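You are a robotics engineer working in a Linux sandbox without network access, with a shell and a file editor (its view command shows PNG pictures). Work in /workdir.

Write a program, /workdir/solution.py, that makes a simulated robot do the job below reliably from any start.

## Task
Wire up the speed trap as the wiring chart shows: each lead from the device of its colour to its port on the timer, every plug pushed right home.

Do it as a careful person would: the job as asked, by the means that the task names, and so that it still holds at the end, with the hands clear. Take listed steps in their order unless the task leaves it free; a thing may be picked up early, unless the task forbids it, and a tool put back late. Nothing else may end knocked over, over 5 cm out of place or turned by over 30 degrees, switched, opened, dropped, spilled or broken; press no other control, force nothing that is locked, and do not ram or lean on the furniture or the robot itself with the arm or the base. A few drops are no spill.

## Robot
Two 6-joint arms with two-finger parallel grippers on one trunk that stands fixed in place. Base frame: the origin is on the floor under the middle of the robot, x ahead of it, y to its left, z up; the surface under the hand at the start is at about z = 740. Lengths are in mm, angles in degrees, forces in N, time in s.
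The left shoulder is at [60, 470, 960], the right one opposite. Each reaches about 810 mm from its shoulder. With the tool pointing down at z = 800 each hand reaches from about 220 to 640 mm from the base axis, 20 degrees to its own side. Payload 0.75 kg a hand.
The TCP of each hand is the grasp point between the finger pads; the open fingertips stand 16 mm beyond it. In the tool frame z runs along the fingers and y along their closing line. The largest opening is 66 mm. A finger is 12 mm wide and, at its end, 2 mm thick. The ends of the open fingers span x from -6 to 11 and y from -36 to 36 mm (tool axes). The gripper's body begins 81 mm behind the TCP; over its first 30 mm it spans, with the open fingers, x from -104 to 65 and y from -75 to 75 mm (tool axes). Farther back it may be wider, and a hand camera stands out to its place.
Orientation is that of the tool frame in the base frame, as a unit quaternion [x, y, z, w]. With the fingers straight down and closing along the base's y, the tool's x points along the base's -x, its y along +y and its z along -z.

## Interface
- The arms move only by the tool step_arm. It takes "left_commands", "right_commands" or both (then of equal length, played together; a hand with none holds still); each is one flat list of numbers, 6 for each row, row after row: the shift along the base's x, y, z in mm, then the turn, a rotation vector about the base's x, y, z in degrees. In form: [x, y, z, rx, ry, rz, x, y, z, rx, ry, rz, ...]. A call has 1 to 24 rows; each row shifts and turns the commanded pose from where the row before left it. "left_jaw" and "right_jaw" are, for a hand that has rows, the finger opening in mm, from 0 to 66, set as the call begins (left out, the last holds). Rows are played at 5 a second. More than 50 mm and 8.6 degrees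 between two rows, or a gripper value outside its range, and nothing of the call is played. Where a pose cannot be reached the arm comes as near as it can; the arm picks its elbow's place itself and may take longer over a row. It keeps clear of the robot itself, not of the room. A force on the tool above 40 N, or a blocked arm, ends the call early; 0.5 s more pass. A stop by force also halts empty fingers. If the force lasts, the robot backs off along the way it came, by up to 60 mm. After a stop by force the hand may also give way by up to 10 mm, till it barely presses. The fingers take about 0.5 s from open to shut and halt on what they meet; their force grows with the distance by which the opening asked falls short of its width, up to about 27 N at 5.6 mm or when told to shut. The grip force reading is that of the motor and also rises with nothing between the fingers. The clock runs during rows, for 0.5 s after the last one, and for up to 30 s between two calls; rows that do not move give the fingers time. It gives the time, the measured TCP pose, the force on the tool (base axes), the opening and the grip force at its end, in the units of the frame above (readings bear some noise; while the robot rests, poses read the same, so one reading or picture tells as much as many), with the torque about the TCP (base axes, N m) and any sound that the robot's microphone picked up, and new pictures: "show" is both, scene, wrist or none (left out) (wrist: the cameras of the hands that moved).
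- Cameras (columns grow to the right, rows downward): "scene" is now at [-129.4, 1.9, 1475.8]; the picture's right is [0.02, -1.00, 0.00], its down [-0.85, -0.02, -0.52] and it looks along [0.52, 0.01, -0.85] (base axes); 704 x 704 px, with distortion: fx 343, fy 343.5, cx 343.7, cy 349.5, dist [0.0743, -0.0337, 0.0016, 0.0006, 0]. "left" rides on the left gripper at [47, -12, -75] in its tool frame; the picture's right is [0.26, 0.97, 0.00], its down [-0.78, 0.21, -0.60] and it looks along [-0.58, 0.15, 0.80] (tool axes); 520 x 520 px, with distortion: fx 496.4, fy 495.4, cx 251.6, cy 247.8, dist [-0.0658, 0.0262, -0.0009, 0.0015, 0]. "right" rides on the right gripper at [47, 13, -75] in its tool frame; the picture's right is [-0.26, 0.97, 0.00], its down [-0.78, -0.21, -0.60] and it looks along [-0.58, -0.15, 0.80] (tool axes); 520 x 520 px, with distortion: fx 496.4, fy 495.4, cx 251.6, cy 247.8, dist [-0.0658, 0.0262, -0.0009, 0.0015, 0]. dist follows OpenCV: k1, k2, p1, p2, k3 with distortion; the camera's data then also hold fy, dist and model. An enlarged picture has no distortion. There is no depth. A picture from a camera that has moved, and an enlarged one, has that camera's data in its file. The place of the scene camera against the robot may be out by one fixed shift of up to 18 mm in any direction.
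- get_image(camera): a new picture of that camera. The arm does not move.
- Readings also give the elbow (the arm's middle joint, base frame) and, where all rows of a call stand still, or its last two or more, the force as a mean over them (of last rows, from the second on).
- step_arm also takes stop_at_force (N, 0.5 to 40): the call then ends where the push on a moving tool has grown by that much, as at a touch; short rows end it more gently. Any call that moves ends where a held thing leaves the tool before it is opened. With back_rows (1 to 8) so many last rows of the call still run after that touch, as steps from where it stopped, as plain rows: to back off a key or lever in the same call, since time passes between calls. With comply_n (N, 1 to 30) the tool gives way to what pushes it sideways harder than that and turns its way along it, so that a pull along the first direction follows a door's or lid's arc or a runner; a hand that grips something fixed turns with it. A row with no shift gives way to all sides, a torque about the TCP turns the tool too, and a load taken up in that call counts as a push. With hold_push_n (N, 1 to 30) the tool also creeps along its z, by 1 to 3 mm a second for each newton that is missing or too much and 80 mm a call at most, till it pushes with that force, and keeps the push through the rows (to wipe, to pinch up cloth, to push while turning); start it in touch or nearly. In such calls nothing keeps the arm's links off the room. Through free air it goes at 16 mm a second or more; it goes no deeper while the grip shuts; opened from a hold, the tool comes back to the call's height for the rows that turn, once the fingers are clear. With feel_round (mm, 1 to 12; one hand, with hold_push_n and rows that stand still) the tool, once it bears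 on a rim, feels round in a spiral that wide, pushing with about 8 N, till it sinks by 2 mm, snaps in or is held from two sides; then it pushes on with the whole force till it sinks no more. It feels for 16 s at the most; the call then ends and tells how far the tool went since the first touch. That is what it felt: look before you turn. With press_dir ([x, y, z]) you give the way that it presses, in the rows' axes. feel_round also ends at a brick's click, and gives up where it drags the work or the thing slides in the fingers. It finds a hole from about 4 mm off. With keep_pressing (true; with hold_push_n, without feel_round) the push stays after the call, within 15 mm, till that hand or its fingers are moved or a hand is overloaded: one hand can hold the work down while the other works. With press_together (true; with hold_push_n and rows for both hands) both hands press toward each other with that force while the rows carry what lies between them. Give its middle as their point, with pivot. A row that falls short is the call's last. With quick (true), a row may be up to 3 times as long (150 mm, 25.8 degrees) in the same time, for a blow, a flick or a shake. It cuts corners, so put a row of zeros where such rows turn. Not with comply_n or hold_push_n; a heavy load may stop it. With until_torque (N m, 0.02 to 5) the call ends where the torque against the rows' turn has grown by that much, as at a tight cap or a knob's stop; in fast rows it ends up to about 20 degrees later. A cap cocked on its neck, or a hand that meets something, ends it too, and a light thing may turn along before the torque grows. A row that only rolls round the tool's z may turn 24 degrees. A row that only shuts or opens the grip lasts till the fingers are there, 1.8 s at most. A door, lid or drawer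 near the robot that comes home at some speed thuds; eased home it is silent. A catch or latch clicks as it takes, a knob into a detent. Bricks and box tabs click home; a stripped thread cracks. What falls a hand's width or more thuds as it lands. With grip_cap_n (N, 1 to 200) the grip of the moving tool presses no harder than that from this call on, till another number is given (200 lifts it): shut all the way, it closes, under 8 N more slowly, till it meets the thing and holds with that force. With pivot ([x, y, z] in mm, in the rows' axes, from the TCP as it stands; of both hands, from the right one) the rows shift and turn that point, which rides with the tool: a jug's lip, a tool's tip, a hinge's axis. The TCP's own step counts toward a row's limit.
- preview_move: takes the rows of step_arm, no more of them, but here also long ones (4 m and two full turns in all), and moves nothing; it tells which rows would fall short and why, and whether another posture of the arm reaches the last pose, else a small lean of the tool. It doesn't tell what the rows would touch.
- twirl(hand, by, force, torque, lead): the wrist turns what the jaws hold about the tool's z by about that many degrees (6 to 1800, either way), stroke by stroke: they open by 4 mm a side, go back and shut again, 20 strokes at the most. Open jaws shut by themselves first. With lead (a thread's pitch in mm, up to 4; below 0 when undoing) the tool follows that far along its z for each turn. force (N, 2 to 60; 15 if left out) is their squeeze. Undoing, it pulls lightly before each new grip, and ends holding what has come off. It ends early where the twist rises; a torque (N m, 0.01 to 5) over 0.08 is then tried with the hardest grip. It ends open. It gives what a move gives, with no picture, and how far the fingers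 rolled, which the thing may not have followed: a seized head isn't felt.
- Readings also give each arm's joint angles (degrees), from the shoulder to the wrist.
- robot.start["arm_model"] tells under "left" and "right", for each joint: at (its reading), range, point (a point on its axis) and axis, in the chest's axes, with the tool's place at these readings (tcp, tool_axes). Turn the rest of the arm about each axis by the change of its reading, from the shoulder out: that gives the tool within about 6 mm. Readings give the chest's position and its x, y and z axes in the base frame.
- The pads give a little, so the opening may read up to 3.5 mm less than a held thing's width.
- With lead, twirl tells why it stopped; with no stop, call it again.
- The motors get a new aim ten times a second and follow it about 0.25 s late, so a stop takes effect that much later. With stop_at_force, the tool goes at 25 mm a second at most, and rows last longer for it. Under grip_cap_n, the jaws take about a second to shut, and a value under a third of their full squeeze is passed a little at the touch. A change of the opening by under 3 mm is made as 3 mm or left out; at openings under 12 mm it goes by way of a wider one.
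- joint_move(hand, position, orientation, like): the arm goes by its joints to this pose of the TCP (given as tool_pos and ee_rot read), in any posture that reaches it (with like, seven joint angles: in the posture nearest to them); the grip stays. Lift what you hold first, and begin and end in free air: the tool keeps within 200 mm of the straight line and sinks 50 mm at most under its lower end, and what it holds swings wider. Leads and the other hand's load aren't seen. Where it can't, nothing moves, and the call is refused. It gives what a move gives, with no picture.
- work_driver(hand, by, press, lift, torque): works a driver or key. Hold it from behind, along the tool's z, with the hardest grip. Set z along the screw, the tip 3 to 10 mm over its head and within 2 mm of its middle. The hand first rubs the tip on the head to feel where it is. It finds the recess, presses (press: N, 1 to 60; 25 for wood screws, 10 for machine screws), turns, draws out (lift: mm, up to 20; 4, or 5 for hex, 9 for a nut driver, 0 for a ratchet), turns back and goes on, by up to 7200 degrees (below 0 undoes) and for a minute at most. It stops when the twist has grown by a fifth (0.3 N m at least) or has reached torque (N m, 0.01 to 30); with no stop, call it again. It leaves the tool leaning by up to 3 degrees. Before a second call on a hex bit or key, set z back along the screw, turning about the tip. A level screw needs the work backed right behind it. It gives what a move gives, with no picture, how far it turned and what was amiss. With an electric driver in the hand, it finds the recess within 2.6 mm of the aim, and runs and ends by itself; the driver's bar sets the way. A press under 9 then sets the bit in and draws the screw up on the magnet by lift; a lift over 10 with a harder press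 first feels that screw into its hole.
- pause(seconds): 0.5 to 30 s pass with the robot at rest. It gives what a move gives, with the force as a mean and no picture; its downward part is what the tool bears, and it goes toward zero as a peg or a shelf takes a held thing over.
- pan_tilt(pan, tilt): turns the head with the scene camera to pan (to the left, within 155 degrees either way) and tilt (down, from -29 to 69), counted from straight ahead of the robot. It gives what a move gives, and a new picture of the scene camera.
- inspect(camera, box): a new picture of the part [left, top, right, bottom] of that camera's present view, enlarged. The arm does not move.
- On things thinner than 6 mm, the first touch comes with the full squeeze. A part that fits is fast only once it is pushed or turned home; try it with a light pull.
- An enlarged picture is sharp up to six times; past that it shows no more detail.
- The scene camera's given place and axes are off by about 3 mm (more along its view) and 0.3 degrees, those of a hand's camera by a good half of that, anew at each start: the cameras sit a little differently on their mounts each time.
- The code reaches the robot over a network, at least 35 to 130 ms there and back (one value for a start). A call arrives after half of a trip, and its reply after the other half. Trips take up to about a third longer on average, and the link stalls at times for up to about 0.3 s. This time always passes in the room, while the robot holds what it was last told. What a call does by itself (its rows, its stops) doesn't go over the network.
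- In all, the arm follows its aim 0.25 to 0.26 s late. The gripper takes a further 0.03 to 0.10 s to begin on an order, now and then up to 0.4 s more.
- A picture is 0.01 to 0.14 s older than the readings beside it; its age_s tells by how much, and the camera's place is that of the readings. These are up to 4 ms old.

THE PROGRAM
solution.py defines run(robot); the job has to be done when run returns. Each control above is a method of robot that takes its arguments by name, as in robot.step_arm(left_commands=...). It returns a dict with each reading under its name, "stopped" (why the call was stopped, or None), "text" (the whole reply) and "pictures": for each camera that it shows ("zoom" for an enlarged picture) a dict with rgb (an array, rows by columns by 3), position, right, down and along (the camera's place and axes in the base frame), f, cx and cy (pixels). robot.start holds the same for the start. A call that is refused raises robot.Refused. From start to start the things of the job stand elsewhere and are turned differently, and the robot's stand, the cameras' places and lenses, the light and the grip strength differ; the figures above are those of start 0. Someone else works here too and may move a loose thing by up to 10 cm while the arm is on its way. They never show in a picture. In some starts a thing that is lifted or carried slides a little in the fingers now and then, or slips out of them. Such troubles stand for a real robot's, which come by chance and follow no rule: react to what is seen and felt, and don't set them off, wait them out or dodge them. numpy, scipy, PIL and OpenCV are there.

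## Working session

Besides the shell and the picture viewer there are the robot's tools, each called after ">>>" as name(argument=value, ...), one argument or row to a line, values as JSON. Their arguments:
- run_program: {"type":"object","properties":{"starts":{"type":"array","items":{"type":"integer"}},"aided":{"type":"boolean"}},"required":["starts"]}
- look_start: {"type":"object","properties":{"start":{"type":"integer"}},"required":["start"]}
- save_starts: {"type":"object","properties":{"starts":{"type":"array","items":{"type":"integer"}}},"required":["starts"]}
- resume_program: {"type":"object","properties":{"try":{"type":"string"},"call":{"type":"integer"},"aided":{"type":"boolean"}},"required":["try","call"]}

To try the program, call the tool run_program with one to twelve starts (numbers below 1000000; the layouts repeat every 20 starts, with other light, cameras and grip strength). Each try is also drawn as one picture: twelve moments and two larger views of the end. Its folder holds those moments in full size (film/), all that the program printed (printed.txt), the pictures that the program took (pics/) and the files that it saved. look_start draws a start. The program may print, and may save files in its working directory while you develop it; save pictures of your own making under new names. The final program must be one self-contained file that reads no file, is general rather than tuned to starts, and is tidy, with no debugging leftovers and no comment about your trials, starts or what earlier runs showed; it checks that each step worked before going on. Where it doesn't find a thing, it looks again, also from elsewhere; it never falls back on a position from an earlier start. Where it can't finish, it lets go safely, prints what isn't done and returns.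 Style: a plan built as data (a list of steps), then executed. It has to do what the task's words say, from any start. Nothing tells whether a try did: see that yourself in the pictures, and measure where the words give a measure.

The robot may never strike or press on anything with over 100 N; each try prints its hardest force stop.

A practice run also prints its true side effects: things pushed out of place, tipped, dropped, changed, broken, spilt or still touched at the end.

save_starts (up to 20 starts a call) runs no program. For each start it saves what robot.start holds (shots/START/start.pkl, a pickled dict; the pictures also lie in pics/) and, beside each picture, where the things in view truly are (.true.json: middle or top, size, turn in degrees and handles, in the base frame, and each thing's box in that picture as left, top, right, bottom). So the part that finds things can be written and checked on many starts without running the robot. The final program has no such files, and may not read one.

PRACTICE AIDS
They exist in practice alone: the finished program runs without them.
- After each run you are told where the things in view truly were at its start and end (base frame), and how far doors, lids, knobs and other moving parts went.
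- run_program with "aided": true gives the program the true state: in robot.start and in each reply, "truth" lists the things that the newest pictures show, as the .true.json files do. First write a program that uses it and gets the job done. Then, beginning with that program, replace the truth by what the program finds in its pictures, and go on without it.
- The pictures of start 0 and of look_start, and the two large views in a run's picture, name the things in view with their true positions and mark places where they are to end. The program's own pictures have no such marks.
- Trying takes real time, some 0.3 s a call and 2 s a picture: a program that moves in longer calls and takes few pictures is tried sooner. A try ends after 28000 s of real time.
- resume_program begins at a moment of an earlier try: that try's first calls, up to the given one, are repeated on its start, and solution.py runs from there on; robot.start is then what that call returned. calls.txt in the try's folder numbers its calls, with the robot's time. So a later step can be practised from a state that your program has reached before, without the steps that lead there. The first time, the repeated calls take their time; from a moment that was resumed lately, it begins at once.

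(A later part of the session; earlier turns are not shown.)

```bash
cd /workdir; cat src/g_table.py src/h_hand.py
```

```text
# ---------------------------------------------------------------- what lies on the table

BODY_MIDDLE, TAIL = 14.0, 38.0
HALF_CORD, CORD_STEP = 182.0, 5.0
CLEAR_MERIT, FAINT_MERIT = 0.42, 0.2
LYING_DOUBT = (2.5, 1.5, 0.7, 1, 1, 4)
CORD_CEILING = (60, 100, 150), (38, 26, 10)  # so far from the devices, a plugged cord hangs at most so high


def middle_of(pose):
    return pose.place([-BODY_MIDDLE, 0, 0])


def slid(pose, distance):
    return pose.shifted(distance * pose.R[:, 0])


def swung(pose, angle):
    """A lying plug's pose after it has turned about its tail."""
    return slid(slid(pose, -TAIL) @ level_pose([0, 0, 0], angle), TAIL)


def apart(one, other):
    return np.linalg.norm(middle_of(one) - middle_of(other))


def lying_flat(pose, panel):
    return level_pose(np.r_[pose.p[:2], panel.table + AXIS_HEIGHT], heading(pose.R[:, 0]))


def kernel_axes(reach, yaw):
    """For each pixel of a square kernel, how far it lies along a heading and how far beside it."""
    down, right = np.mgrid[-reach:reach + 1, -reach:reach + 1]
    cos, sin = math.cos(math.radians(yaw)), math.sin(math.radians(yaw))
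    return -down * cos - right * sin, np.abs(down * sin - right * cos)


def plug_kernels(kind, yaw):
    """Weights round a lying plug's middle: for the colour of its body and cord, and for its dark pin."""
    u, v = kernel_axes(32, yaw)
    half, pin = THICKNESS[kind] / 2, HOLE[kind][0]

    def box(u0, u1, v0, v1):
        inside = ((u >= u0) & (u <= u1) & (v >= v0) & (v <= v1)).astype(np.float32)
        return inside / inside.sum()

    body = box(-13, 13, 0, half - 1) - 0.6 * box(-13, 13, half + 2.5, half + 5.5)
    body += 0.3 * box(-28, -17, 0, 2) - 0.3 * box(19, 27, 0, half) - 0.2 * box(-27, -20, 6, 9)
    return body, box(17, 23, 0, pin - 1) - box(19, 28, pin + 2, pin + 5)


def opened(image, size, operation=cv2.MORPH_OPEN):
    return cv2.morphologyEx(image, operation, cv2.getStructuringElement(cv2.MORPH_ELLIPSE, (size, size)))


def table_layers(rgb, shown):
    """Masks of each lead's colour and of dark things. White is what stands out brighter than the table."""
    layers = {colour: colour_mask(rgb, colour) & shown for colour in HUES}
    bare = shown & colour_mask(rgb, "white")
    grey = blurred(rgb.mean(-1), 0.7) + 1
    nearest = ndimage.distance_transform_edt(~bare, return_distances=False, return_indices=True)
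    filled = grey[tuple(nearest)]
    ground = blurred(opened(opened(filled, 17), 61, cv2.MORPH_CLOSE), 4)
    bright = np.clip((filled / ground - 1.02) / 0.06, 0, 1)
    ridge = np.clip((grey / opened(grey, 7) - 1.1) / 0.06, 0, 1) * (grey > 0.9 * ground)
    layers["white"] = bare * np.maximum(bright, ridge)
    layers["dark"] = shown & (grey < 0.66 * ground)
    return layers


class TableMap:
    """The table from above at one pixel a mm, as some views show it."""

    def __init__(self, views, panel, near, far, covers=()):
        """near and far are opposite corners of the part that is mapped, in the panel's frame."""
        self.views, self.panel, self.covers = views, panel, covers
        self.corner = np.array([min(far[0], -4), far[1], AXIS_HEIGHT])
        height, width = (max(int(value), 1) for value in self.corner[:2] - near)
        self.points = grid(panel.frame.place(self.corner), -panel.left, -panel.inward, width, height)
        self.layers = {name: np.zeros((height, width), np.float32) for name in (*KIND, "dark")}
        best = np.zeros((height, width))
        for view in views:
            pixels = view.pixels(self.points)
            inset = np.minimum(pixels, view.size - 1 - pixels).min(-1)
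            for corners in covers:
                inset *= Hull(view, corners).clearance(pixels.reshape(-1, 2)).reshape(inset.shape) > 6
            for name, layer in table_layers(sampled(view.rgb, pixels), inset > 1).items():
                self.layers[name][inset > best] = layer[inset > best]
            best = np.maximum(best, inset)
        self.shown = best > 1
        self.thick = {colour: blurred(self.layers[colour], 1.2) for colour in KIND}
        self.cord = lru_cache(maxsize=None)(self.cord)

    def index(self, points):
        return (self.corner[:2] - self.panel.frame.local(points)[..., :2])[..., ::-1]

    def under(self, layer, pose, along, across):
        """A layer's values in a box of a pose's own x and y, at one pixel a mm."""
        x, y = np.meshgrid(np.arange(along[0], along[1] + 0.5), np.arange(across[0], across[1] + 0.5), indexing="ij")
        return sampled(np.asarray(layer, np.float32), self.index(pose.place(np.stack([x, y, 0 * x], -1))))

    def stroke(self, points, width):
        """A layer that holds one line through these points."""
        layer = np.zeros(self.shown.shape, np.float32)
        return cv2.polylines(layer, [np.rint(self.index(points)).astype(np.int32)], False, 1.0, round(width))

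    def area(self, outline):
        """A layer that is set within this outline."""
        return cv2.fillPoly(np.zeros(self.shown.shape, np.float32), [np.rint(self.index(outline)).astype(np.int32)], 1.0)

    def candidates(self, colour):
        yaws, scores = np.arange(0, 360, 10), []
        for yaw in yaws:
            body, pin = plug_kernels(KIND[colour], yaw)
            scores.append(cv2.filter2D(self.layers[colour], -1, body, borderType=cv2.BORDER_CONSTANT))
            if colour == "white":
                scores[-1] *= 0.7
                scores[-1] += 0.6 * cv2.filter2D(self.layers["dark"], -1, pin, borderType=cv2.BORDER_CONSTANT)
        scores = np.array(scores)
        for score, column, row in peaks(blurred(scores.max(0), 0.6), 0.5, 13)[:5]:
            yield score, self.points[row, column], self.panel.yaw + yaws[np.argmax(scores[:, row, column])]

    def rooted(self, plug):
        """How much more of its cord shows behind a plug than before it."""
        behind, before = (self.under(self.thick[plug.colour], plug.pose, along, (-5, 5)).max(1).mean()
                          for along in ((-47, -36), (8, 19)))
        return behind - before

    def plugs(self, colour, least=CLEAR_MERIT):
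        """The plugs of this colour that lie on the table, the clearest first."""
        fits, found = [], []
        for score, spot, yaw in self.candidates(colour):
            guesses = [slid(level_pose(spot, yaw + swing), BODY_MIDDLE - 2.5) for swing in (-5, 5, 175, 185)]
            ways = [fit_plug([most_central(self.views, spot)], colour, guess, LYING_DOUBT, self.covers) for guess in guesses]
            plug = max(ways, key=lambda way: way.clearness + 0.3 * self.rooted(way))
            fits.append((score * plug.clearness, plug))
        for merit, plug in sorted(fits, key=lambda fit: -fit[0]):
            if merit > least and all(apart(plug.pose, other.pose) > 10 for other in found):
                found.append(Plug(colour, lying_flat(plug.pose, self.panel), plug.support))
        return found

    def cord(self, plug):
        """Poses along the half of a lead that begins at this plug. It may pass under other leads."""
        hiding = np.max([self.layers[colour] for colour in KIND] + [~self.shown], 0)
        support = np.minimum(blurred(np.maximum(self.layers[plug.colour], 0.45 * hiding), 1.3), 0.85)
        swings, yaw = np.array([0, 3, -3, 8, -8, 15, -15, 24, -24]), heading(plug.pose.R[:, 0])
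        courses = np.array([[np.r_[plug.pose.place([-TAIL, y, 0]), yaw]] for y in (-2, -1, 0, 1, 2)])
        costs = np.zeros(len(courses))
        for _ in range(round((HALF_CORD + 30) / CORD_STEP)):
            parents, swing = np.repeat(np.arange(len(courses)), len(swings)), np.tile(swings, len(courses))
            yaws = np.radians(courses[parents, -1, 3] + swing)
            ends = courses[parents, -1] + np.c_[-CORD_STEP * np.c_[np.cos(yaws), np.sin(yaws)], 0 * yaws, swing]
            costs = costs[parents] + np.abs(swing) / 60 + (swing / 50) ** 2 - sampled(support, self.index(ends[None, :, :3]))[0]
            order = np.argsort(costs)
            kept = order[np.sort(np.unique(np.rint(ends[order] / [1.5, 1.5, 1, 8]), axis=0, return_index=True)[1])[:150]]
            courses, costs = np.concatenate([courses[parents[kept]], ends[kept, None]], 1), costs[kept]
        seen = np.flatnonzero(sampled(self.thick[plug.colour], self.index(courses[:1, :, :3]))[0] > 0.6)
        return [level_pose(step[:3], step[3]) for step in courses[0, :max(seen, default=0) + 1]]

    def crossings(self, plug):
        """Where other leads lie on a plug's cord, as pairs of their colour and a point."""
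        return [(colour, pose.p) for pose in self.cord(plug) for colour in KIND if colour != plug.colour
                and self.under(self.thick[colour], pose, (0, CORD_STEP), (0, 0)).max() > 0.6]

    def obstacles(self, plug, raised):
        """Where other things than this plug may be. Cords of the raised colours hang from ports, so
        each of their pixels may stand for a place nearer to the camera."""
        masks = {colour: (self.layers[colour] > 0.75).astype(np.float32) for colour in KIND}
        masks[plug.colour] *= 1 - self.stroke(plug.pose.place([[-2, 0, 0], [-TAIL, 0, 0]]), THICKNESS[KIND[plug.colour]] + 7)
        masks[plug.colour] *= 1 - self.stroke([pose.p for pose in self.cord(plug)], 8)
        found = np.max(list(masks.values()), 0)
        if raised:
            hanging, eye = np.max([masks[colour] for colour in raised], 0), self.views[0].pose.p
            ceiling = np.interp(-self.panel.frame.local(self.points)[..., 0], *CORD_CEILING) - AXIS_HEIGHT
            drop = eye[2] - self.points[0, 0, 2]
            for lift in range(4, 33, 4):
                behind = eye + (self.points + lift * UP - eye) * drop / (drop - lift)
                found = np.maximum(found, sampled(hanging, self.index(behind)) * (lift <= ceiling))
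        return blurred(found, 1.0)


@dataclass
class Grip:
    """Where the fingertips close, in the plug's frame; how thick it is there; their gaps to its two sides."""
    place: Pose
    thickness: float
    gaps: tuple
    cost: float
    firm: bool

    @property
    def opening(self):
        return self.thickness + sum(self.gaps)

    @property
    def remote(self):
        """Whether it is so far along the cord that the plug only follows a pull."""
        return np.linalg.norm(self.place.p) > 62

    def hold(self, tilt):
        return usual_hold(tilt, 0.0) @ self.place.inverse()


# Places along the body, counted back from its front, and gaps beside it, each with its drawback.
FIRM_GRIPS = {18: 0.0, 15.5: 1.0, 20.5: 1.0, 13: 3.0, 23: 3.0}
FRONT_GRIPS = {10: 4.0, 7: 5.0, 4: 7.0}
GAPS = {6.5: 0.0, 5: 0.7, 3.8: 2.0, 2.8: 4.0}
RELIEF_THICKNESS, CORD_THICKNESS = 7.0, 5.0


def grips(table, plug, obstacles):
    """The ways to take a plug or its cord, those first for which the least is in the fingers' way."""
    body = THICKNESS[KIND[plug.colour]]
    places = [(slid(plug.pose, -back), body, cost, back in FIRM_GRIPS) for back, cost in {**FIRM_GRIPS, **FRONT_GRIPS}.items()]
    places.append((slid(plug.pose, -34), RELIEF_THICKNESS, 6.0, False))
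    places += [(pose @ level_pose([0, 0, 0], swing), CORD_THICKNESS + abs(swing) / 5, 10 + 2 * index + abs(swing) / 8, False)
               for index, pose in enumerate(table.cord(plug)[2:30:2]) for swing in (0, -30, 30)]
    places += [(pose @ level_pose([0, 0, 0], 180), thickness, cost + 4, False) for pose, thickness, cost, _ in places]
    found, y = [], np.arange(-25, 26)
    for pose, thickness, cost, firm in places:
        half, clutter = thickness / 2, table.under(obstacles, pose, (-7, 5), (-25, 25)).sum(0)
        sides = [min((price + clutter[(side * y > half) & (side * y < half + gap + 2.5)].sum(), gap)
                     for gap, price in GAPS.items()) for side in (1, -1)]
        cost += sides[0][0] + sides[1][0] + 0.5 * clutter[np.abs(y) <= half].sum()
        found.append(Grip(plug.pose.inverse() @ pose, thickness, (sides[0][1], sides[1][1]), float(cost), firm))
    return sorted(found, key=lambda grip: grip.cost)


def burden(table, plug, layer):
    """How much of a layer lies on the front of a plug, where it would be lifted along to the port.
    The pin mirrors the devices, so the strips beside it count in its stead."""
    kind = KIND[plug.colour]
    half, pin = THICKNESS[kind] / 2, HOLE[kind][0] + 1.5
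    boxes = [((-22, 0), (-half, half)), ((2, PIN[kind]), (pin, pin + 3)), ((2, PIN[kind]), (-pin - 3, -pin))]
    return 0.5 * float(sum(table.under(layer, plug.pose, *box).sum() for box in boxes))


def plug_gap(views, port, covers=()):
    """How far the plug in a port stands out from its home, or None if no plug is seen there."""
    guesses = [slid(port.frame, -gap) for gap in (0, 3, 6)]
    plug = find_plug(views, port.colour, guesses, (1.5, 0.5, 0.5, 1, 2, 2), covers, port.frame)
    return -port.frame.local(plug.pose.p)[0] if plug.body_clearness > 0.35 else None


# ---------------------------------------------------------------- one plug into one port

HAND_BODY = np.array([(x, y, -81.0) for x in np.linspace(-104, 65, 9) for y in (-75, 0, 75)]
                     + [(x, y, -72.0) for x in (30, 65) for y in (-30, 30)])
CARRY_HEIGHT = 65.0
BODY_GRIP, SHOULDER_GRIP = 18.0, 35.0


def usual_hold(tilt, back=BODY_GRIP):
    """A lying plug in the tool's frame, when the fingertips stand on the table so far behind its front."""
    axes = tool_axes(0, tilt)
    height = -(FINGER @ axes[2]).min() - AXIS_HEIGHT
    return Pose(np.array([-back - axes[0] @ FINGERTIP, 0, height]), axes).inverse()


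def tool_at_port(port, hold, roll, depth):
    """The tool's pose with the held plug in line and its tip so deep in the port."""
    return port.frame @ Pose(np.array([depth - PIN[port.kind], 0, 0]), turn([roll, 0, 0])) @ hold.inverse()


def backed_off(tool, distance, behind=0.0):
    return tool @ Pose(np.array([behind, 0, -distance]), np.eye(3))


def finger_outline(height, width):
    """The least and greatest x, and the greatest y, of the fingers at a height above their tips."""
    return -0.9 - 0.32 * height, 9.2 + 0.17 * height, width / 2 + 1.6 + 0.52 * height


def hand_is_clear(panel, tool, width=24.0):
    """Whether the gripper stays in front of the devices or above them."""
    heights = np.linspace(0, 90, 10)
    least, greatest, beside = finger_outline(heights, width)
    fingers = [np.c_[x, side * beside, FINGERTIP[2] - heights] for x in (np.maximum(least, -19), greatest) for side in (-1, 1)]
    x, y, z = panel.frame.local(tool.place(np.vstack([HAND_BODY, *fingers]))).T
    roof = np.where(x > 62, 133, np.where(y < panel.span[0] + 62, 113, 87))
    return bool(np.all((x < -1) | (z > roof)) and z[:len(HAND_BODY)].min() > 25)


def fingers_miss(ports, tool, width):
    """Whether the fingers come down to this pose without meeting or enclosing the plugs in these ports."""
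    spots = [slid(port.frame, -back).p - lift * UP for port in ports for back in range(0, 36, 5) for lift in (0, 12, 24)]
    x, y, z = tool.local(np.reshape(spots, (-1, 3))).T
    least, greatest, beside = finger_outline(FINGERTIP[2] - z, width)
    return not np.any((x > least - 7) & (x < greatest + 7) & (np.abs(y) < beside + 7))


def check_hold(arm, kind):
    if abs(arm.width - (THICKNESS[kind] - 1.2)) > 2.0:
        raise Setback(f"the {arm.side} hand does not hold the plug")


class Insertion:
    """Guides a held plug into a port, by the holding hand's camera and by that of the watching hand."""

    def __init__(self, panel, port, arm, watcher, hold, roll):
        self.panel, self.port, self.arm, self.watcher, self.hold, self.roll = panel, port, arm, watcher, hold, roll
        self.pin, self.trim = PIN[port.kind], np.zeros(6)
        self.anchors = {arm: np.zeros(3), watcher: np.zeros(3)}

    @property
    def plug(self):
        return self.arm.pose @ self.hold

    @property
    def tip(self):
        """The pin's tip in the port's frame."""
        return self.port.frame.local(self.plug.place([self.pin, 0, 0]))

    def tool_at(self, depth):
        return tool_at_port(self.port, self.hold, self.roll, depth)

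    def anchored(self, arm, view, reach):
        """Shifts the view so that it shows the port's hole exactly where that is taken to be."""
        view.pose = view.pose.shifted(self.anchors[arm])
        if reach:
            spot, quality = locate_port(view, self.port.frame, self.port.kind, reach)
            if quality > 0.3:
                sight = unit(spot - view.pose.p)
                shift = self.port.frame.p - spot
                shift -= sight * (shift @ sight)
                self.anchors[arm] += shift
                view.pose = view.pose.shifted(shift)
        return view

    def measure(self, reach=0.0):
        """The held plug as both cameras show it; they look further round if it is not where it was."""
        views = [self.anchored(self.arm, self.arm.look(), reach),
                 self.anchored(self.watcher, self.watcher.zoom(self.plug.place([-4, 0, 0]), 42), reach)]
        tool = self.arm.pose.shifted(self.anchors[self.arm])
        covers = finger_hulls(tool, self.arm.width + 1.2)
        scene = views, self.port.colour
        plug = fit_plug(*scene, self.plug, (2, 1, 1, 1.5, 2.5, 2), covers, self.port.frame)
        if plug.body_clearness < 0.55:
            pivot = Pose(np.array([-BODY_GRIP, 0, 0]), np.eye(3))
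            guesses = [self.plug @ pivot @ Pose(np.array([slide, 0, drop]), turn([0, pitch, 0])) @ pivot.inverse()
                       for slide in (-6, 0, 6) for drop in (-2, 2) for pitch in (-16, 0, 16)]
            plug = find_plug(*scene, guesses + [plug.pose], (2.5, 1.2, 1.5, 1.5, 5, 2), covers, self.port.frame)
        return plug

    def approach(self, *depths):
        for depth in depths:
            self.arm.go(self.tool_at(depth), speed=1.0 if depth > -12 else 3.0, trust=0.45 if depth < 0 else 0.0)
            check_hold(self.arm, self.port.kind)

    def push(self, force):
        """Pushes along the port. Tells whether the arm could keep that force up."""
        arm = self.arm
        reply = arm.press(self.tool_at(self.tip[0] + 0.5), force * self.panel.inward, self.trim)
        self.trim = self.trim + 0.5 * (arm.angles_for(self.tool_at(self.tip[0])) - arm.angles)
        return not reply["stopped"]

    def line_up(self):
        """Brings the tip close before the port, until two looks agree on how the plug sits."""
        for depth, reach in ((-18, 7), (-11, 3), (-11, 3), (-11, 3)):
            self.approach(depth - 3, depth)
            before, seen = self.plug, self.measure(reach)
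            if seen.body_clearness < 0.3:
                raise Setback("the plug is not seen in the fingers")
            self.hold = self.arm.pose.inverse() @ seen.pose
            if self.arm.ease(self.tool_at(self.pin)) < -12 or not hand_is_clear(self.panel, self.tool_at(self.pin - 3)):
                raise Setback("the plug sits askew in the fingers")
            if depth > -15 and np.linalg.norm(before.p - seen.pose.p) < 1.5:
                return

    def enter(self):
        """Feeds the pin into the hole. Tells whether it went in."""
        for _ in range(3):
            self.approach(-7, -4, -1.5)
            if np.linalg.norm(self.tip[1:]) < 0.8:
                break
        self.approach(3)
        self.trim = np.zeros(6)
        for force in (3, 6, 8, 11):
            self.push(force)
        return self.tip[0] > 3.0

    def insert(self):
        for _ in range(4):
            self.line_up()
            if self.enter():
                return
            self.arm.relax()
        raise Setback("the pin does not go into the port")

    def shove(self, force):
        """Builds up a push that the arm can keep up, and lets the robot's own force control add to it."""
        if all(self.push(share * force) for share in (0.4, 0.75, 1.0)):
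            self.arm.play([STILL] * 10, hold_push_n=23, press_dir=self.panel.inward.tolist())

    def drive_home(self):
        """Pushes ever harder, until the plug is seen to be home or the arm or the grip gives out."""
        for force in (14, 17, 19, 21, 24, 27):
            if not self.push(force):
                if self.tip[0] < self.pin - 0.8:
                    self.shove(min(force - 3, 17))
                return
            if self.tip[0] > self.pin + (-0.6 if force > 17 else 1.5):
                seen = self.measure()
                self.hold = slid(self.hold, self.plug.local(seen.pose.p)[0] * (seen.body_clearness > 0.3))
                if self.tip[0] > self.pin - 0.3 or not hand_is_clear(self.panel, self.tool_at(self.pin + 1)):
                    return

    def let_go(self):
        self.arm.relax()
        self.arm.relax(jaw=THICKNESS[self.port.kind] + 13)
        self.arm.shift(-50 * self.arm.pose.R[:, 2], 15)

    def look_closely(self, tilt, watch_place):
        """The gap of a plug that is in the port, as the cameras of the two empty hands show it."""
        arm, self.hold = self.arm, usual_hold(tilt)
        above, _ = arm.look_from(backed_off(self.tool_at(self.pin), 55, 25), self.panel)
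        wide, _ = self.watcher.look_from(watch_place, self.panel)
        aside = self.watcher.zoom(slid(self.port.frame, -12).p, 42)
        aside.pose = wide.pose
        return plug_gap([above, aside], self.port, finger_hulls(arm.pose, WIDE))

    def take_in_port(self, tilt, back, gap):
        self.hold, self.trim = usual_hold(tilt, back), np.zeros(6)
        tool = self.tool_at(self.pin - gap)
        self.arm.go(backed_off(tool, 45), backed_off(tool, 22), speed=15, jaw=THICKNESS[self.port.kind] + 11)
        self.arm.go(backed_off(tool, 10), speed=5)
        self.arm.go(tool, speed=3)
        self.arm.play([STILL] * 4, jaw=0)

    def push_again(self, tilt, back, gap):
        """Takes a plug that stands out of its port so far behind its front, and pushes it."""
        self.take_in_port(tilt, back, gap)
        self.shove(16)
        self.let_go()

    def pull_out(self, tilt, gap):
        self.take_in_port(tilt, BODY_GRIP, gap)
        check_hold(self.arm, self.port.kind)
        self.arm.go(self.tool_at(-25), speed=2, trust=0.0)
        if self.tip[0] > -3:
            raise Setback(f"the plug does not come out of {self.port.name}")
```

```bash
cd /workdir; cat src/i_order.py src/k_run.py dev/trace.py
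```

```text
# ---------------------------------------------------------------- the order of work

def cord_course(panel, ends):
    """Roughly where the halves of a lead come to lie between plugs at two poses: in a V toward the robot."""
    tails = np.array([slid(end, -TAIL).p for end in ends])
    spread = (tails[0] - tails[1]) @ panel.left / 2
    bend = tails.mean(0) - panel.inward * math.sqrt(max(HALF_CORD ** 2 - spread ** 2, 0))
    t = np.linspace(0, 1, 30)[:, None]
    return [np.vstack([np.linspace(end.p, tail, 6), (1 - t) ** 2 * tail + 2 * t * (1 - t) * slid(end, -TAIL - 35).p + t ** 2 * bend])
            for end, tail in zip(ends, tails)]


def nearest_pass(cords, pose, back, front):
    """How near cords pass, seen from above, to a stretch of a pose's own x axis."""
    x, y, _ = pose.local(np.vstack(cords)).T
    return np.hypot(x - np.clip(x, back, front), y).min()


def covering(cords, pose):
    """How likely it is that these cords come to lie on a loose plug."""
    return float(np.clip((24 - nearest_pass(cords, pose, -28, 12)) / 10, 0, 1))


def overlaps(table, loose):
    """For each two leads with all their plugs loose, their crossings from the plugs on: (upper, lower, point)."""
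    plugs = {colour: [plug for plug in loose.values() if plug.colour == colour] for colour in KIND}
    found = {}
    for plug in loose.values():
        for colour, point in table.crossings(plug):
            four = plugs[colour] + plugs[plug.colour]
            if len(four) == 4:
                way = np.linalg.norm(point - np.mean([each.pose.p for each in four], 0))
                found.setdefault(frozenset((colour, plug.colour)), []).append((way, colour, plug.colour, point))
    return [[crossing[1:] for crossing in sorted(pair, key=lambda crossing: crossing[0])] for pair in found.values()]


def nearest_pose(table, plug, point):
    return min([plug.pose] + table.cord(plug), key=lambda pose: np.linalg.norm(pose.p - point))


def hooks(table, loose):
    """A lead that runs over another and then under it is hooked into it. It comes free when its plug is
    laid between the other's two halves. Gives such plugs' ports and places, the shortest move first."""
    moves = []
    for crossings in overlaps(table, loose):
        (upper, lower, first), (last_upper, _, last) = crossings[0], crossings[-1]
        if upper != last_upper:
            port = min((port for port in loose if port.colour == upper),
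                       key=lambda port: np.linalg.norm(nearest_pose(table, loose[port], first).p - first))
            middle, halves = middle_of(loose[port].pose), [plug for plug in loose.values() if plug.colour == lower]
            beside = [nearest_pose(table, half, middle) for half in halves]
            if beside[0].local(middle)[1] * beside[1].local(middle)[1] > 0:
                way = unit(np.mean([pose.p for pose in beside], 0) - last)
                moves.append((port, level_pose(last + way * np.linalg.norm(loose[port].pose.p - last), heading(way))))
    return sorted(moves, key=lambda move: apart(loose[move[0]].pose, move[1]))


class Forecast:
    """What the cords will do as the loose plugs go to their ports.

    A cord that is laid over a loose plug keeps the fingers from it. A plug whose cord lies under
    another lead drags that lead along when it is carried across it, and so does a plug that is
    carried far while the other end of its own lead is still loose.
    """

    def __init__(self, panel, table, loose):
        self.panel, self.table, self.loose = panel, table, loose
        self.stacked = {crossings[-1][:2] for crossings in overlaps(table, loose)}
        self.hindrance = lru_cache(maxsize=None)(self.hindrance)

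    def cords(self, colour, done):
        """The halves of a lead that hang from ports, once these further ports have their plugs."""
        ports = self.panel.ends(colour)
        lying = [port in self.loose and port not in done for port in ports]
        course = cord_course(self.panel, [self.loose[port].pose if free else port.frame for port, free in zip(ports, lying)])
        return [half for half, free in zip(course, lying) if not free]

    def beyond(self, port, pose):
        """How far the plug for a port is carried on after it has crossed a pose; 0 if it does not cross."""
        start, end, at = (self.panel.across(each) for each in (self.loose[port].pose, port.frame, pose))
        return abs(end - at) * (min(start, end) < at < max(start, end))

    def hindrance(self, port, colour, done):
        """What one lead, of which the done ends are plugged in by then, adds to the risk of a move."""
        plug, cords = self.loose[port], self.cords(colour, done)
        lying = [self.loose[end].pose for end in self.panel.ends(colour) if end in self.loose and end not in done]
        risk = 3 * covering(cords, plug.pose) if cords else 0.0
        if colour == port.colour:
            way = abs(self.panel.across(plug.pose) - self.panel.across(port.frame))
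            partners = [pose for pose in lying if pose is not plug.pose]
            return risk + sum(max(way - 60, 0) / 70 + 8 * (self.beyond(port, pose) > 0) for pose in partners)
        if lying and (colour, port.colour) in self.stacked:
            risk += 1.5 + 8 * any(self.beyond(port, pose) for pose in lying)
        if not cords:
            return risk + min(burden(self.table, plug, self.table.layers[colour] > 0.75) / 5, 5)
        ends = lying + [end.frame for end in self.panel.ends(colour) if end in done or end not in self.loose]
        if nearest_pass(cords, plug.pose, -TAIL - HALF_CORD, -TAIL) < 10:
            risk += max(self.beyond(port, end) for end in ends) / (30 if lying else 80)
        if lying:
            risk += 1.0 if abs(self.panel.across(ends[0]) - self.panel.across(ends[1])) > 120 else 0.1
        return risk

    def order(self):
        """The ports of the loose plugs in the order of least risk."""
        leads = {colour: frozenset(self.panel.ends(colour)) for colour in KIND}

        @lru_cache(maxsize=None)
        def rest(done):
            ways = []
            for port in self.loose:
                if port not in done:
                    risk, order = rest(done | {port})
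                    risk += sum(self.hindrance(port, colour, done & ends) for colour, ends in leads.items())
                    ways.append((risk, (port, *order)))
            return min(ways, key=lambda way: way[0], default=(0.0, ()))

        return list(rest(frozenset())[1])

    def before(self, port, order):
        """All the ways in which cords will hang until it is this port's turn, and the loops of finished leads by then."""
        earlier = [other for other in takewhile(lambda other: other is not port, order) if other in self.loose]
        cords = [half for count, other in enumerate(earlier, 1) for half in self.cords(other.colour, earlier[:count])]
        leads = [self.cords(colour, earlier) for colour in KIND if colour != port.colour]
        return cords, [np.vstack([halves[0], halves[1][::-1]]) for halves in leads if len(halves) == 2]


# ---------------------------------------------------------------- the plan

ROUNDS = 4


@dataclass
class Step:
    title: str
    action: Callable
    tries: int


def setup_plan(job):
    return [Step("find the ports", job.find_ports, 1 + len(HEAD_TURNS)),
            *(Step(f"calibrate the {arm.side} arm", partial(job.calibrate, arm), 2) for arm in job.arms),
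            Step("survey the table", job.survey, 2)]


def wiring_plan(job):
    """A step for each port whose plug is not home, and a last look at all of them."""
    waiting = [port for port in job.panel.ports.values() if not job.is_home(port)]
    order = [port for port in waiting if port in job.gaps] + Forecast(job.panel, job.table, job.loose).order()
    job.order = order + [port for port in waiting if port not in order]
    steps = [Step(f"plug the {port.colour} lead into {port.name}", partial(job.wire, port), 4) for port in job.order]
    return steps and steps + [Step("check all the ports", job.survey, 2)]


def perform(job, step):
    """Tries a step until it has worked. Tells whether it has."""
    for setbacks in range(step.tries):
        job.setbacks = setbacks
        try:
            step.action()
            return True
        except (Setback, job.robot.Refused) as trouble:
            print(f"Setback in '{step.title}': {trouble}")
            job.withdraw()
    return False


def run(robot):
    job = Job(robot)
    if not all(perform(job, step) for step in setup_plan(job)):
        print("Not done: no lead is plugged in.")
        return
    perform(job, Step("unhook the leads", job.unhook, 3))
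    for _ in range(ROUNDS):
        for step in wiring_plan(job):
            perform(job, step)
    job.withdraw()
    undone = [f"{port.colour} lead in {port.name}" for port in job.panel.ports.values() if not job.is_home(port)]
    print(f"Not done: {', '.join(undone)}." if undone else "All ten plugs are home.")


# ======== development trace
import pickle, time as _time, functools
np.set_printoptions(precision=2, suppress=True, linewidth=220)
_N = [0]; _T = [0.0]; _LAST = {}
def _log(*a): print('%6.1f' % _T[0], *a)
def _save(tag, ims, ncol=2):
    _N[0] += 1
    ims = [np.clip(i, 0, 255).astype(np.uint8) for i in ims]
    h = max(i.shape[0] for i in ims); w = max(i.shape[1] for i in ims)
    ims = [cv2.copyMakeBorder(i, 0, h - i.shape[0], 0, w - i.shape[1], 0) for i in ims]
    cv2.imwrite(f'd{_N[0]:03d}_{tag}.jpg', np.hstack(ims)[..., ::-1]); return f'd{_N[0]:03d}'
def _overlay(v, pose, colour, covers=(), wall=None):
    im = np.clip(v.rgb, 0, 255).astype(np.uint8).copy()
    e = Edges(v, colour, pose, 1.0, covers, wall)
    for c in covers: cv2.polylines(im, [Hull(v, c).pixels.astype(np.int32)], True, (0, 255, 255), 1)
    for p in v.pixels(e.points): cv2.circle(im, tuple(np.rint(p * 16).astype(int)), 10, (255, 0, 255), -1, cv2.LINE_AA, 4)
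    return im
def _mosaic(views, points):
    image = np.zeros(points.shape, np.float32); best = np.zeros(points.shape[:2])
    for view in views:
        pixels = view.pixels(points); inset = np.minimum(pixels, view.size - 1 - pixels).min(-1); b = inset > best
        image[b] = sampled(view.rgb, pixels)[b]; best[b] = inset[b]
    return image
def _wrap(owner, name, after=None, before=None):
    old = getattr(owner, name) if not isinstance(owner, dict) else owner[name]
    def new(*a, **k):
        if before: before(*a, **k)
        try: r = old(*a, **k)
        except Setback as e:
            if after and name in ('measure',): after(None, *a, **k)
            raise
        if after: after(r, *a, **k)
        return r
    if isinstance(owner, dict): owner[name] = new
    else: setattr(owner, name, new)
_G = globals()
class _Late(BaseException): pass
def _take(r, self, reply):
    _T[0] = reply.get('t', _T[0])
    if _T[0] > 1750: raise _Late()
    if reply.get('stopped'): _log('  !! stopped', self.side, reply['stopped'][:70], self.force)
    if reply.get('sound'): _log('  sound', reply['sound'])
_wrap(Arm, 'take', _take)
def _fit(r, views, colour, guess, doubt, covers=(), wall=None): _LAST['fit'] = (r, views, covers, wall); _LAST['n'] = _LAST.get('n', 0) + 1
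_wrap(_G, 'fit_plug', _fit); _wrap(_G, 'find_plug', _fit)
_wrap(_G, 'locate_port', lambda r, *a, **k: _LAST.setdefault('q', []).append(round(r[1], 2)))
_wrap(Calibration, 'learn', lambda r, self, view, *a: _log('  learn', r, self.mean[:9]))
def _pre_measure(self, *a, **k): _LAST.update(n=0, q=[], plug=self.plug)
def _measure(r, self, *a, **k):
    plug, views, covers, wall = _LAST['fit']; n = _LAST['n']
    ims = [_overlay(v, plug.pose, plug.colour, covers, wall) for v in views]
    for im, v in zip(ims, views): cv2.circle(im, tuple(np.rint(v.pixels(self.port.frame.p)).astype(int)), 2, (0, 255, 0), -1)
    f = _save('m', ims)
    _log('  measure', f, 'n', n, 'q', _LAST['q'], 'sup', plug.support.ravel(), 'moved', _LAST['plug'].change_to(plug.pose), 'tip', self.port.frame.local(plug.pose.place([self.pin, 0, 0])), turn_of(plug.pose.R), 'anch', *self.anchors.values())
_wrap(Insertion, 'measure', _measure, _pre_measure)
_wrap(Insertion, 'approach', lambda r, self, *d: _log('  approach', d, self.tip, turn_of(self.plug.R), self.arm.force))
_wrap(Insertion, 'push', lambda r, self, f: _log('  push', f, self.tip, turn_of(self.plug.R), self.arm.force, self.arm.width))
_wrap(Insertion, 'push_again', None, lambda self, *a: _log('  PUSH AGAIN', a))
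_wrap(Insertion, 'let_go', None, lambda self, *a: _log('  letgo', self.tip, self.arm.force, self.arm.width))
_wrap(Insertion, 'pull_out', lambda r, self, *a: _log('  pulled', self.tip, self.arm.force), lambda self, *a: _log('  PULL OUT', a))
def _gap(r, self, *a):
    plug, views, covers, wall = _LAST['fit']
    _log('  gap', _save('gap', [_overlay(v, plug.pose, plug.colour, covers, wall) for v in views]), r if r is None else round(float(r), 1), self.port.name, plug.support)
_wrap(Insertion, 'look_closely', _gap)
_wrap(_G, 'plug_gap', lambda r, views, port, *a: _LAST.setdefault('gaps', {}).update({port.name.replace('timer ', 't'): '%s/%.2f' % (None if r is None else round(r, 1), _LAST['fit'][0].body_clearness)}))
_K = 1.3
def _px(job, points): return np.rint((np.array([40, job.table.corner[1] + 20]) - job.panel.frame.local(points)[..., :2])[..., ::-1] * _K).astype(np.int32)
def _picture(job):
    t = job.table; pn = job.panel
    pts = grid(pn.frame.place([40, t.corner[1] + 20, 6]), -pn.left / _K, -pn.inward / _K, int(_K * (t.points.shape[1] - 30)), 440)
    im = _mosaic(t.views, pts).clip(0, 255).astype(np.uint8).copy()
    for p in job.loose.values(): _mark(job, im, p.pose, (255, 0, 255))
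    return im
def _mark(job, im, pose, c, w=1):
    a, b = _px(job, pose.place([[8, 0, 0], [-28, 0, 0]])).tolist(); cv2.line(im, a, b, c, w); cv2.circle(im, a, 2, (0, 0, 0), -1)
def _show(job, text):
    if _LAST.get('file'):
        cv2.putText(_LAST['im'], text, (5, 430 - 18 * _LAST['lines']), 0, 0.6, (0, 0, 0), 2); _LAST['lines'] += 1
        cv2.imwrite(_LAST['file'], _LAST['im'][..., ::-1])
def _survey(r, self):
    if _LAST['was']: return
    im = _picture(self); f = _save('survey', [im]); _LAST.update(im=im, file=f + '_survey.jpg', lines=0)
    _log('SURVEY', f, 'home', sum(map(self.is_home, self.panel.ports.values())), ' '.join(f'{k}:{v}' for k, v in _LAST['gaps'].items()), '|', ' '.join('%s%.2f' % (p.colour[0], p.clearness) for p in self.loose.values()))
    if 'panel' not in _LAST: _LAST['panel'] = 1; pickle.dump([(p.name, p.colour, p.frame.p, p.frame.R, p.label) for p in self.panel.ports.values()], open('panel.pkl', 'wb'))
_wrap(Job, 'survey', _survey, lambda self: _LAST.update(gaps={}, was=self.surveyed))
_wrap(Forecast, 'order', lambda r, self: r and _log('ORDER', [p.name for p in r], self.stacked))
def _where(job, pose): return '(%.0f %.0f %.0f)' % (*job.panel.frame.local(pose.p)[:2], heading(pose.R[:, 0]))
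_wrap(Job, 'plug_in', None, lambda self, port, *a: _LAST.update(what='plug %s %s' % (port.colour, port.name)))
def _relay(self, port, spot=None):
    cords = Forecast(self.panel, self.table, self.loose).before(port, self.order)[0]
    _LAST.update(what='%s %s %s' % ('unhook' if spot else 'shift' if cords else 'relay', port.colour, port.name))
    if spot: _spot(spot, self, port, None, None, None)
    if 'im' in _LAST:
        for c in cords: cv2.polylines(_LAST['im'], [_px(self, c)], False, (0, 160, 160), 1)
_wrap(Job, 'relay', None, _relay)
def _prepick(self, plug, stance, grip):
    _LAST['target'] = plug
    _log('MOVE', _LAST['what'], stance.arm.side, 'tilt', stance.tilt, 'roll', stance.roll, _where(self, plug.pose), 'grip %.0f/%.0f' % (-grip.place.p[0], heading(grip.place.R[:, 0])), grip.gaps, 'cost %.1f' % grip.cost, 'burden %.1f' % burden(self.table, plug, self.obstacles(plug)), _LAST.pop('spot', ''))
    if 'im' in _LAST: cv2.circle(_LAST['im'], _px(self, (plug.pose @ grip.place).p).tolist(), 14, (0, 0, 0), 1); _show(self, _LAST['what'])
_wrap(Job, 'pick', lambda r, self, plug, stance, grip: _log('  width', stance.arm.width), _prepick)
def _again(r, self, table, plug):
    t = _LAST['map']; _log('  hover', _save('hover', [_overlay(t.views[0], r, plug.colour, t.covers)]), 'moved', plug.pose.change_to(r)[[0, 1, 5]])
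_wrap(Job, 'find_again', _again)
_wrap(Job, 'close_map', lambda r, *a: _LAST.update(map=r))
_wrap(Job, 'search', None, lambda self, c: _log('SEARCH', c))
_wrap(Job, 'put_back', None, lambda self, *a: _log('PUT BACK'))
_wrap(Job, 'withdraw', None, lambda self: _log('WITHDRAW'))
def _go(r, self, *poses, **k):
    if k.get('stop_at_force'): _log('  down', poses[-1].change_to(self.pose), self.force)
_wrap(Arm, 'go', _go)
def _spot(r, self, port, plug, arm, hold, dragged=False):
    _LAST['spot'] = ('drag ' if dragged else 'to ') + _where(self, r)
    if 'im' in _LAST: _mark(self, _LAST['im'], r, (0, 0, 0), 3)
_wrap(Job, 'free_spot', _spot)
_wrap(Insertion, 'shove', lambda r, self, f: _log('  SHOVED', self.tip, self.arm.force, self.arm.width))
_run = run
def run(robot):
    try: _run(robot)
    except _Late: print('LATE')
    finally: print(' ' * 3000 + 'end t=%.0f' % _T[0])
```

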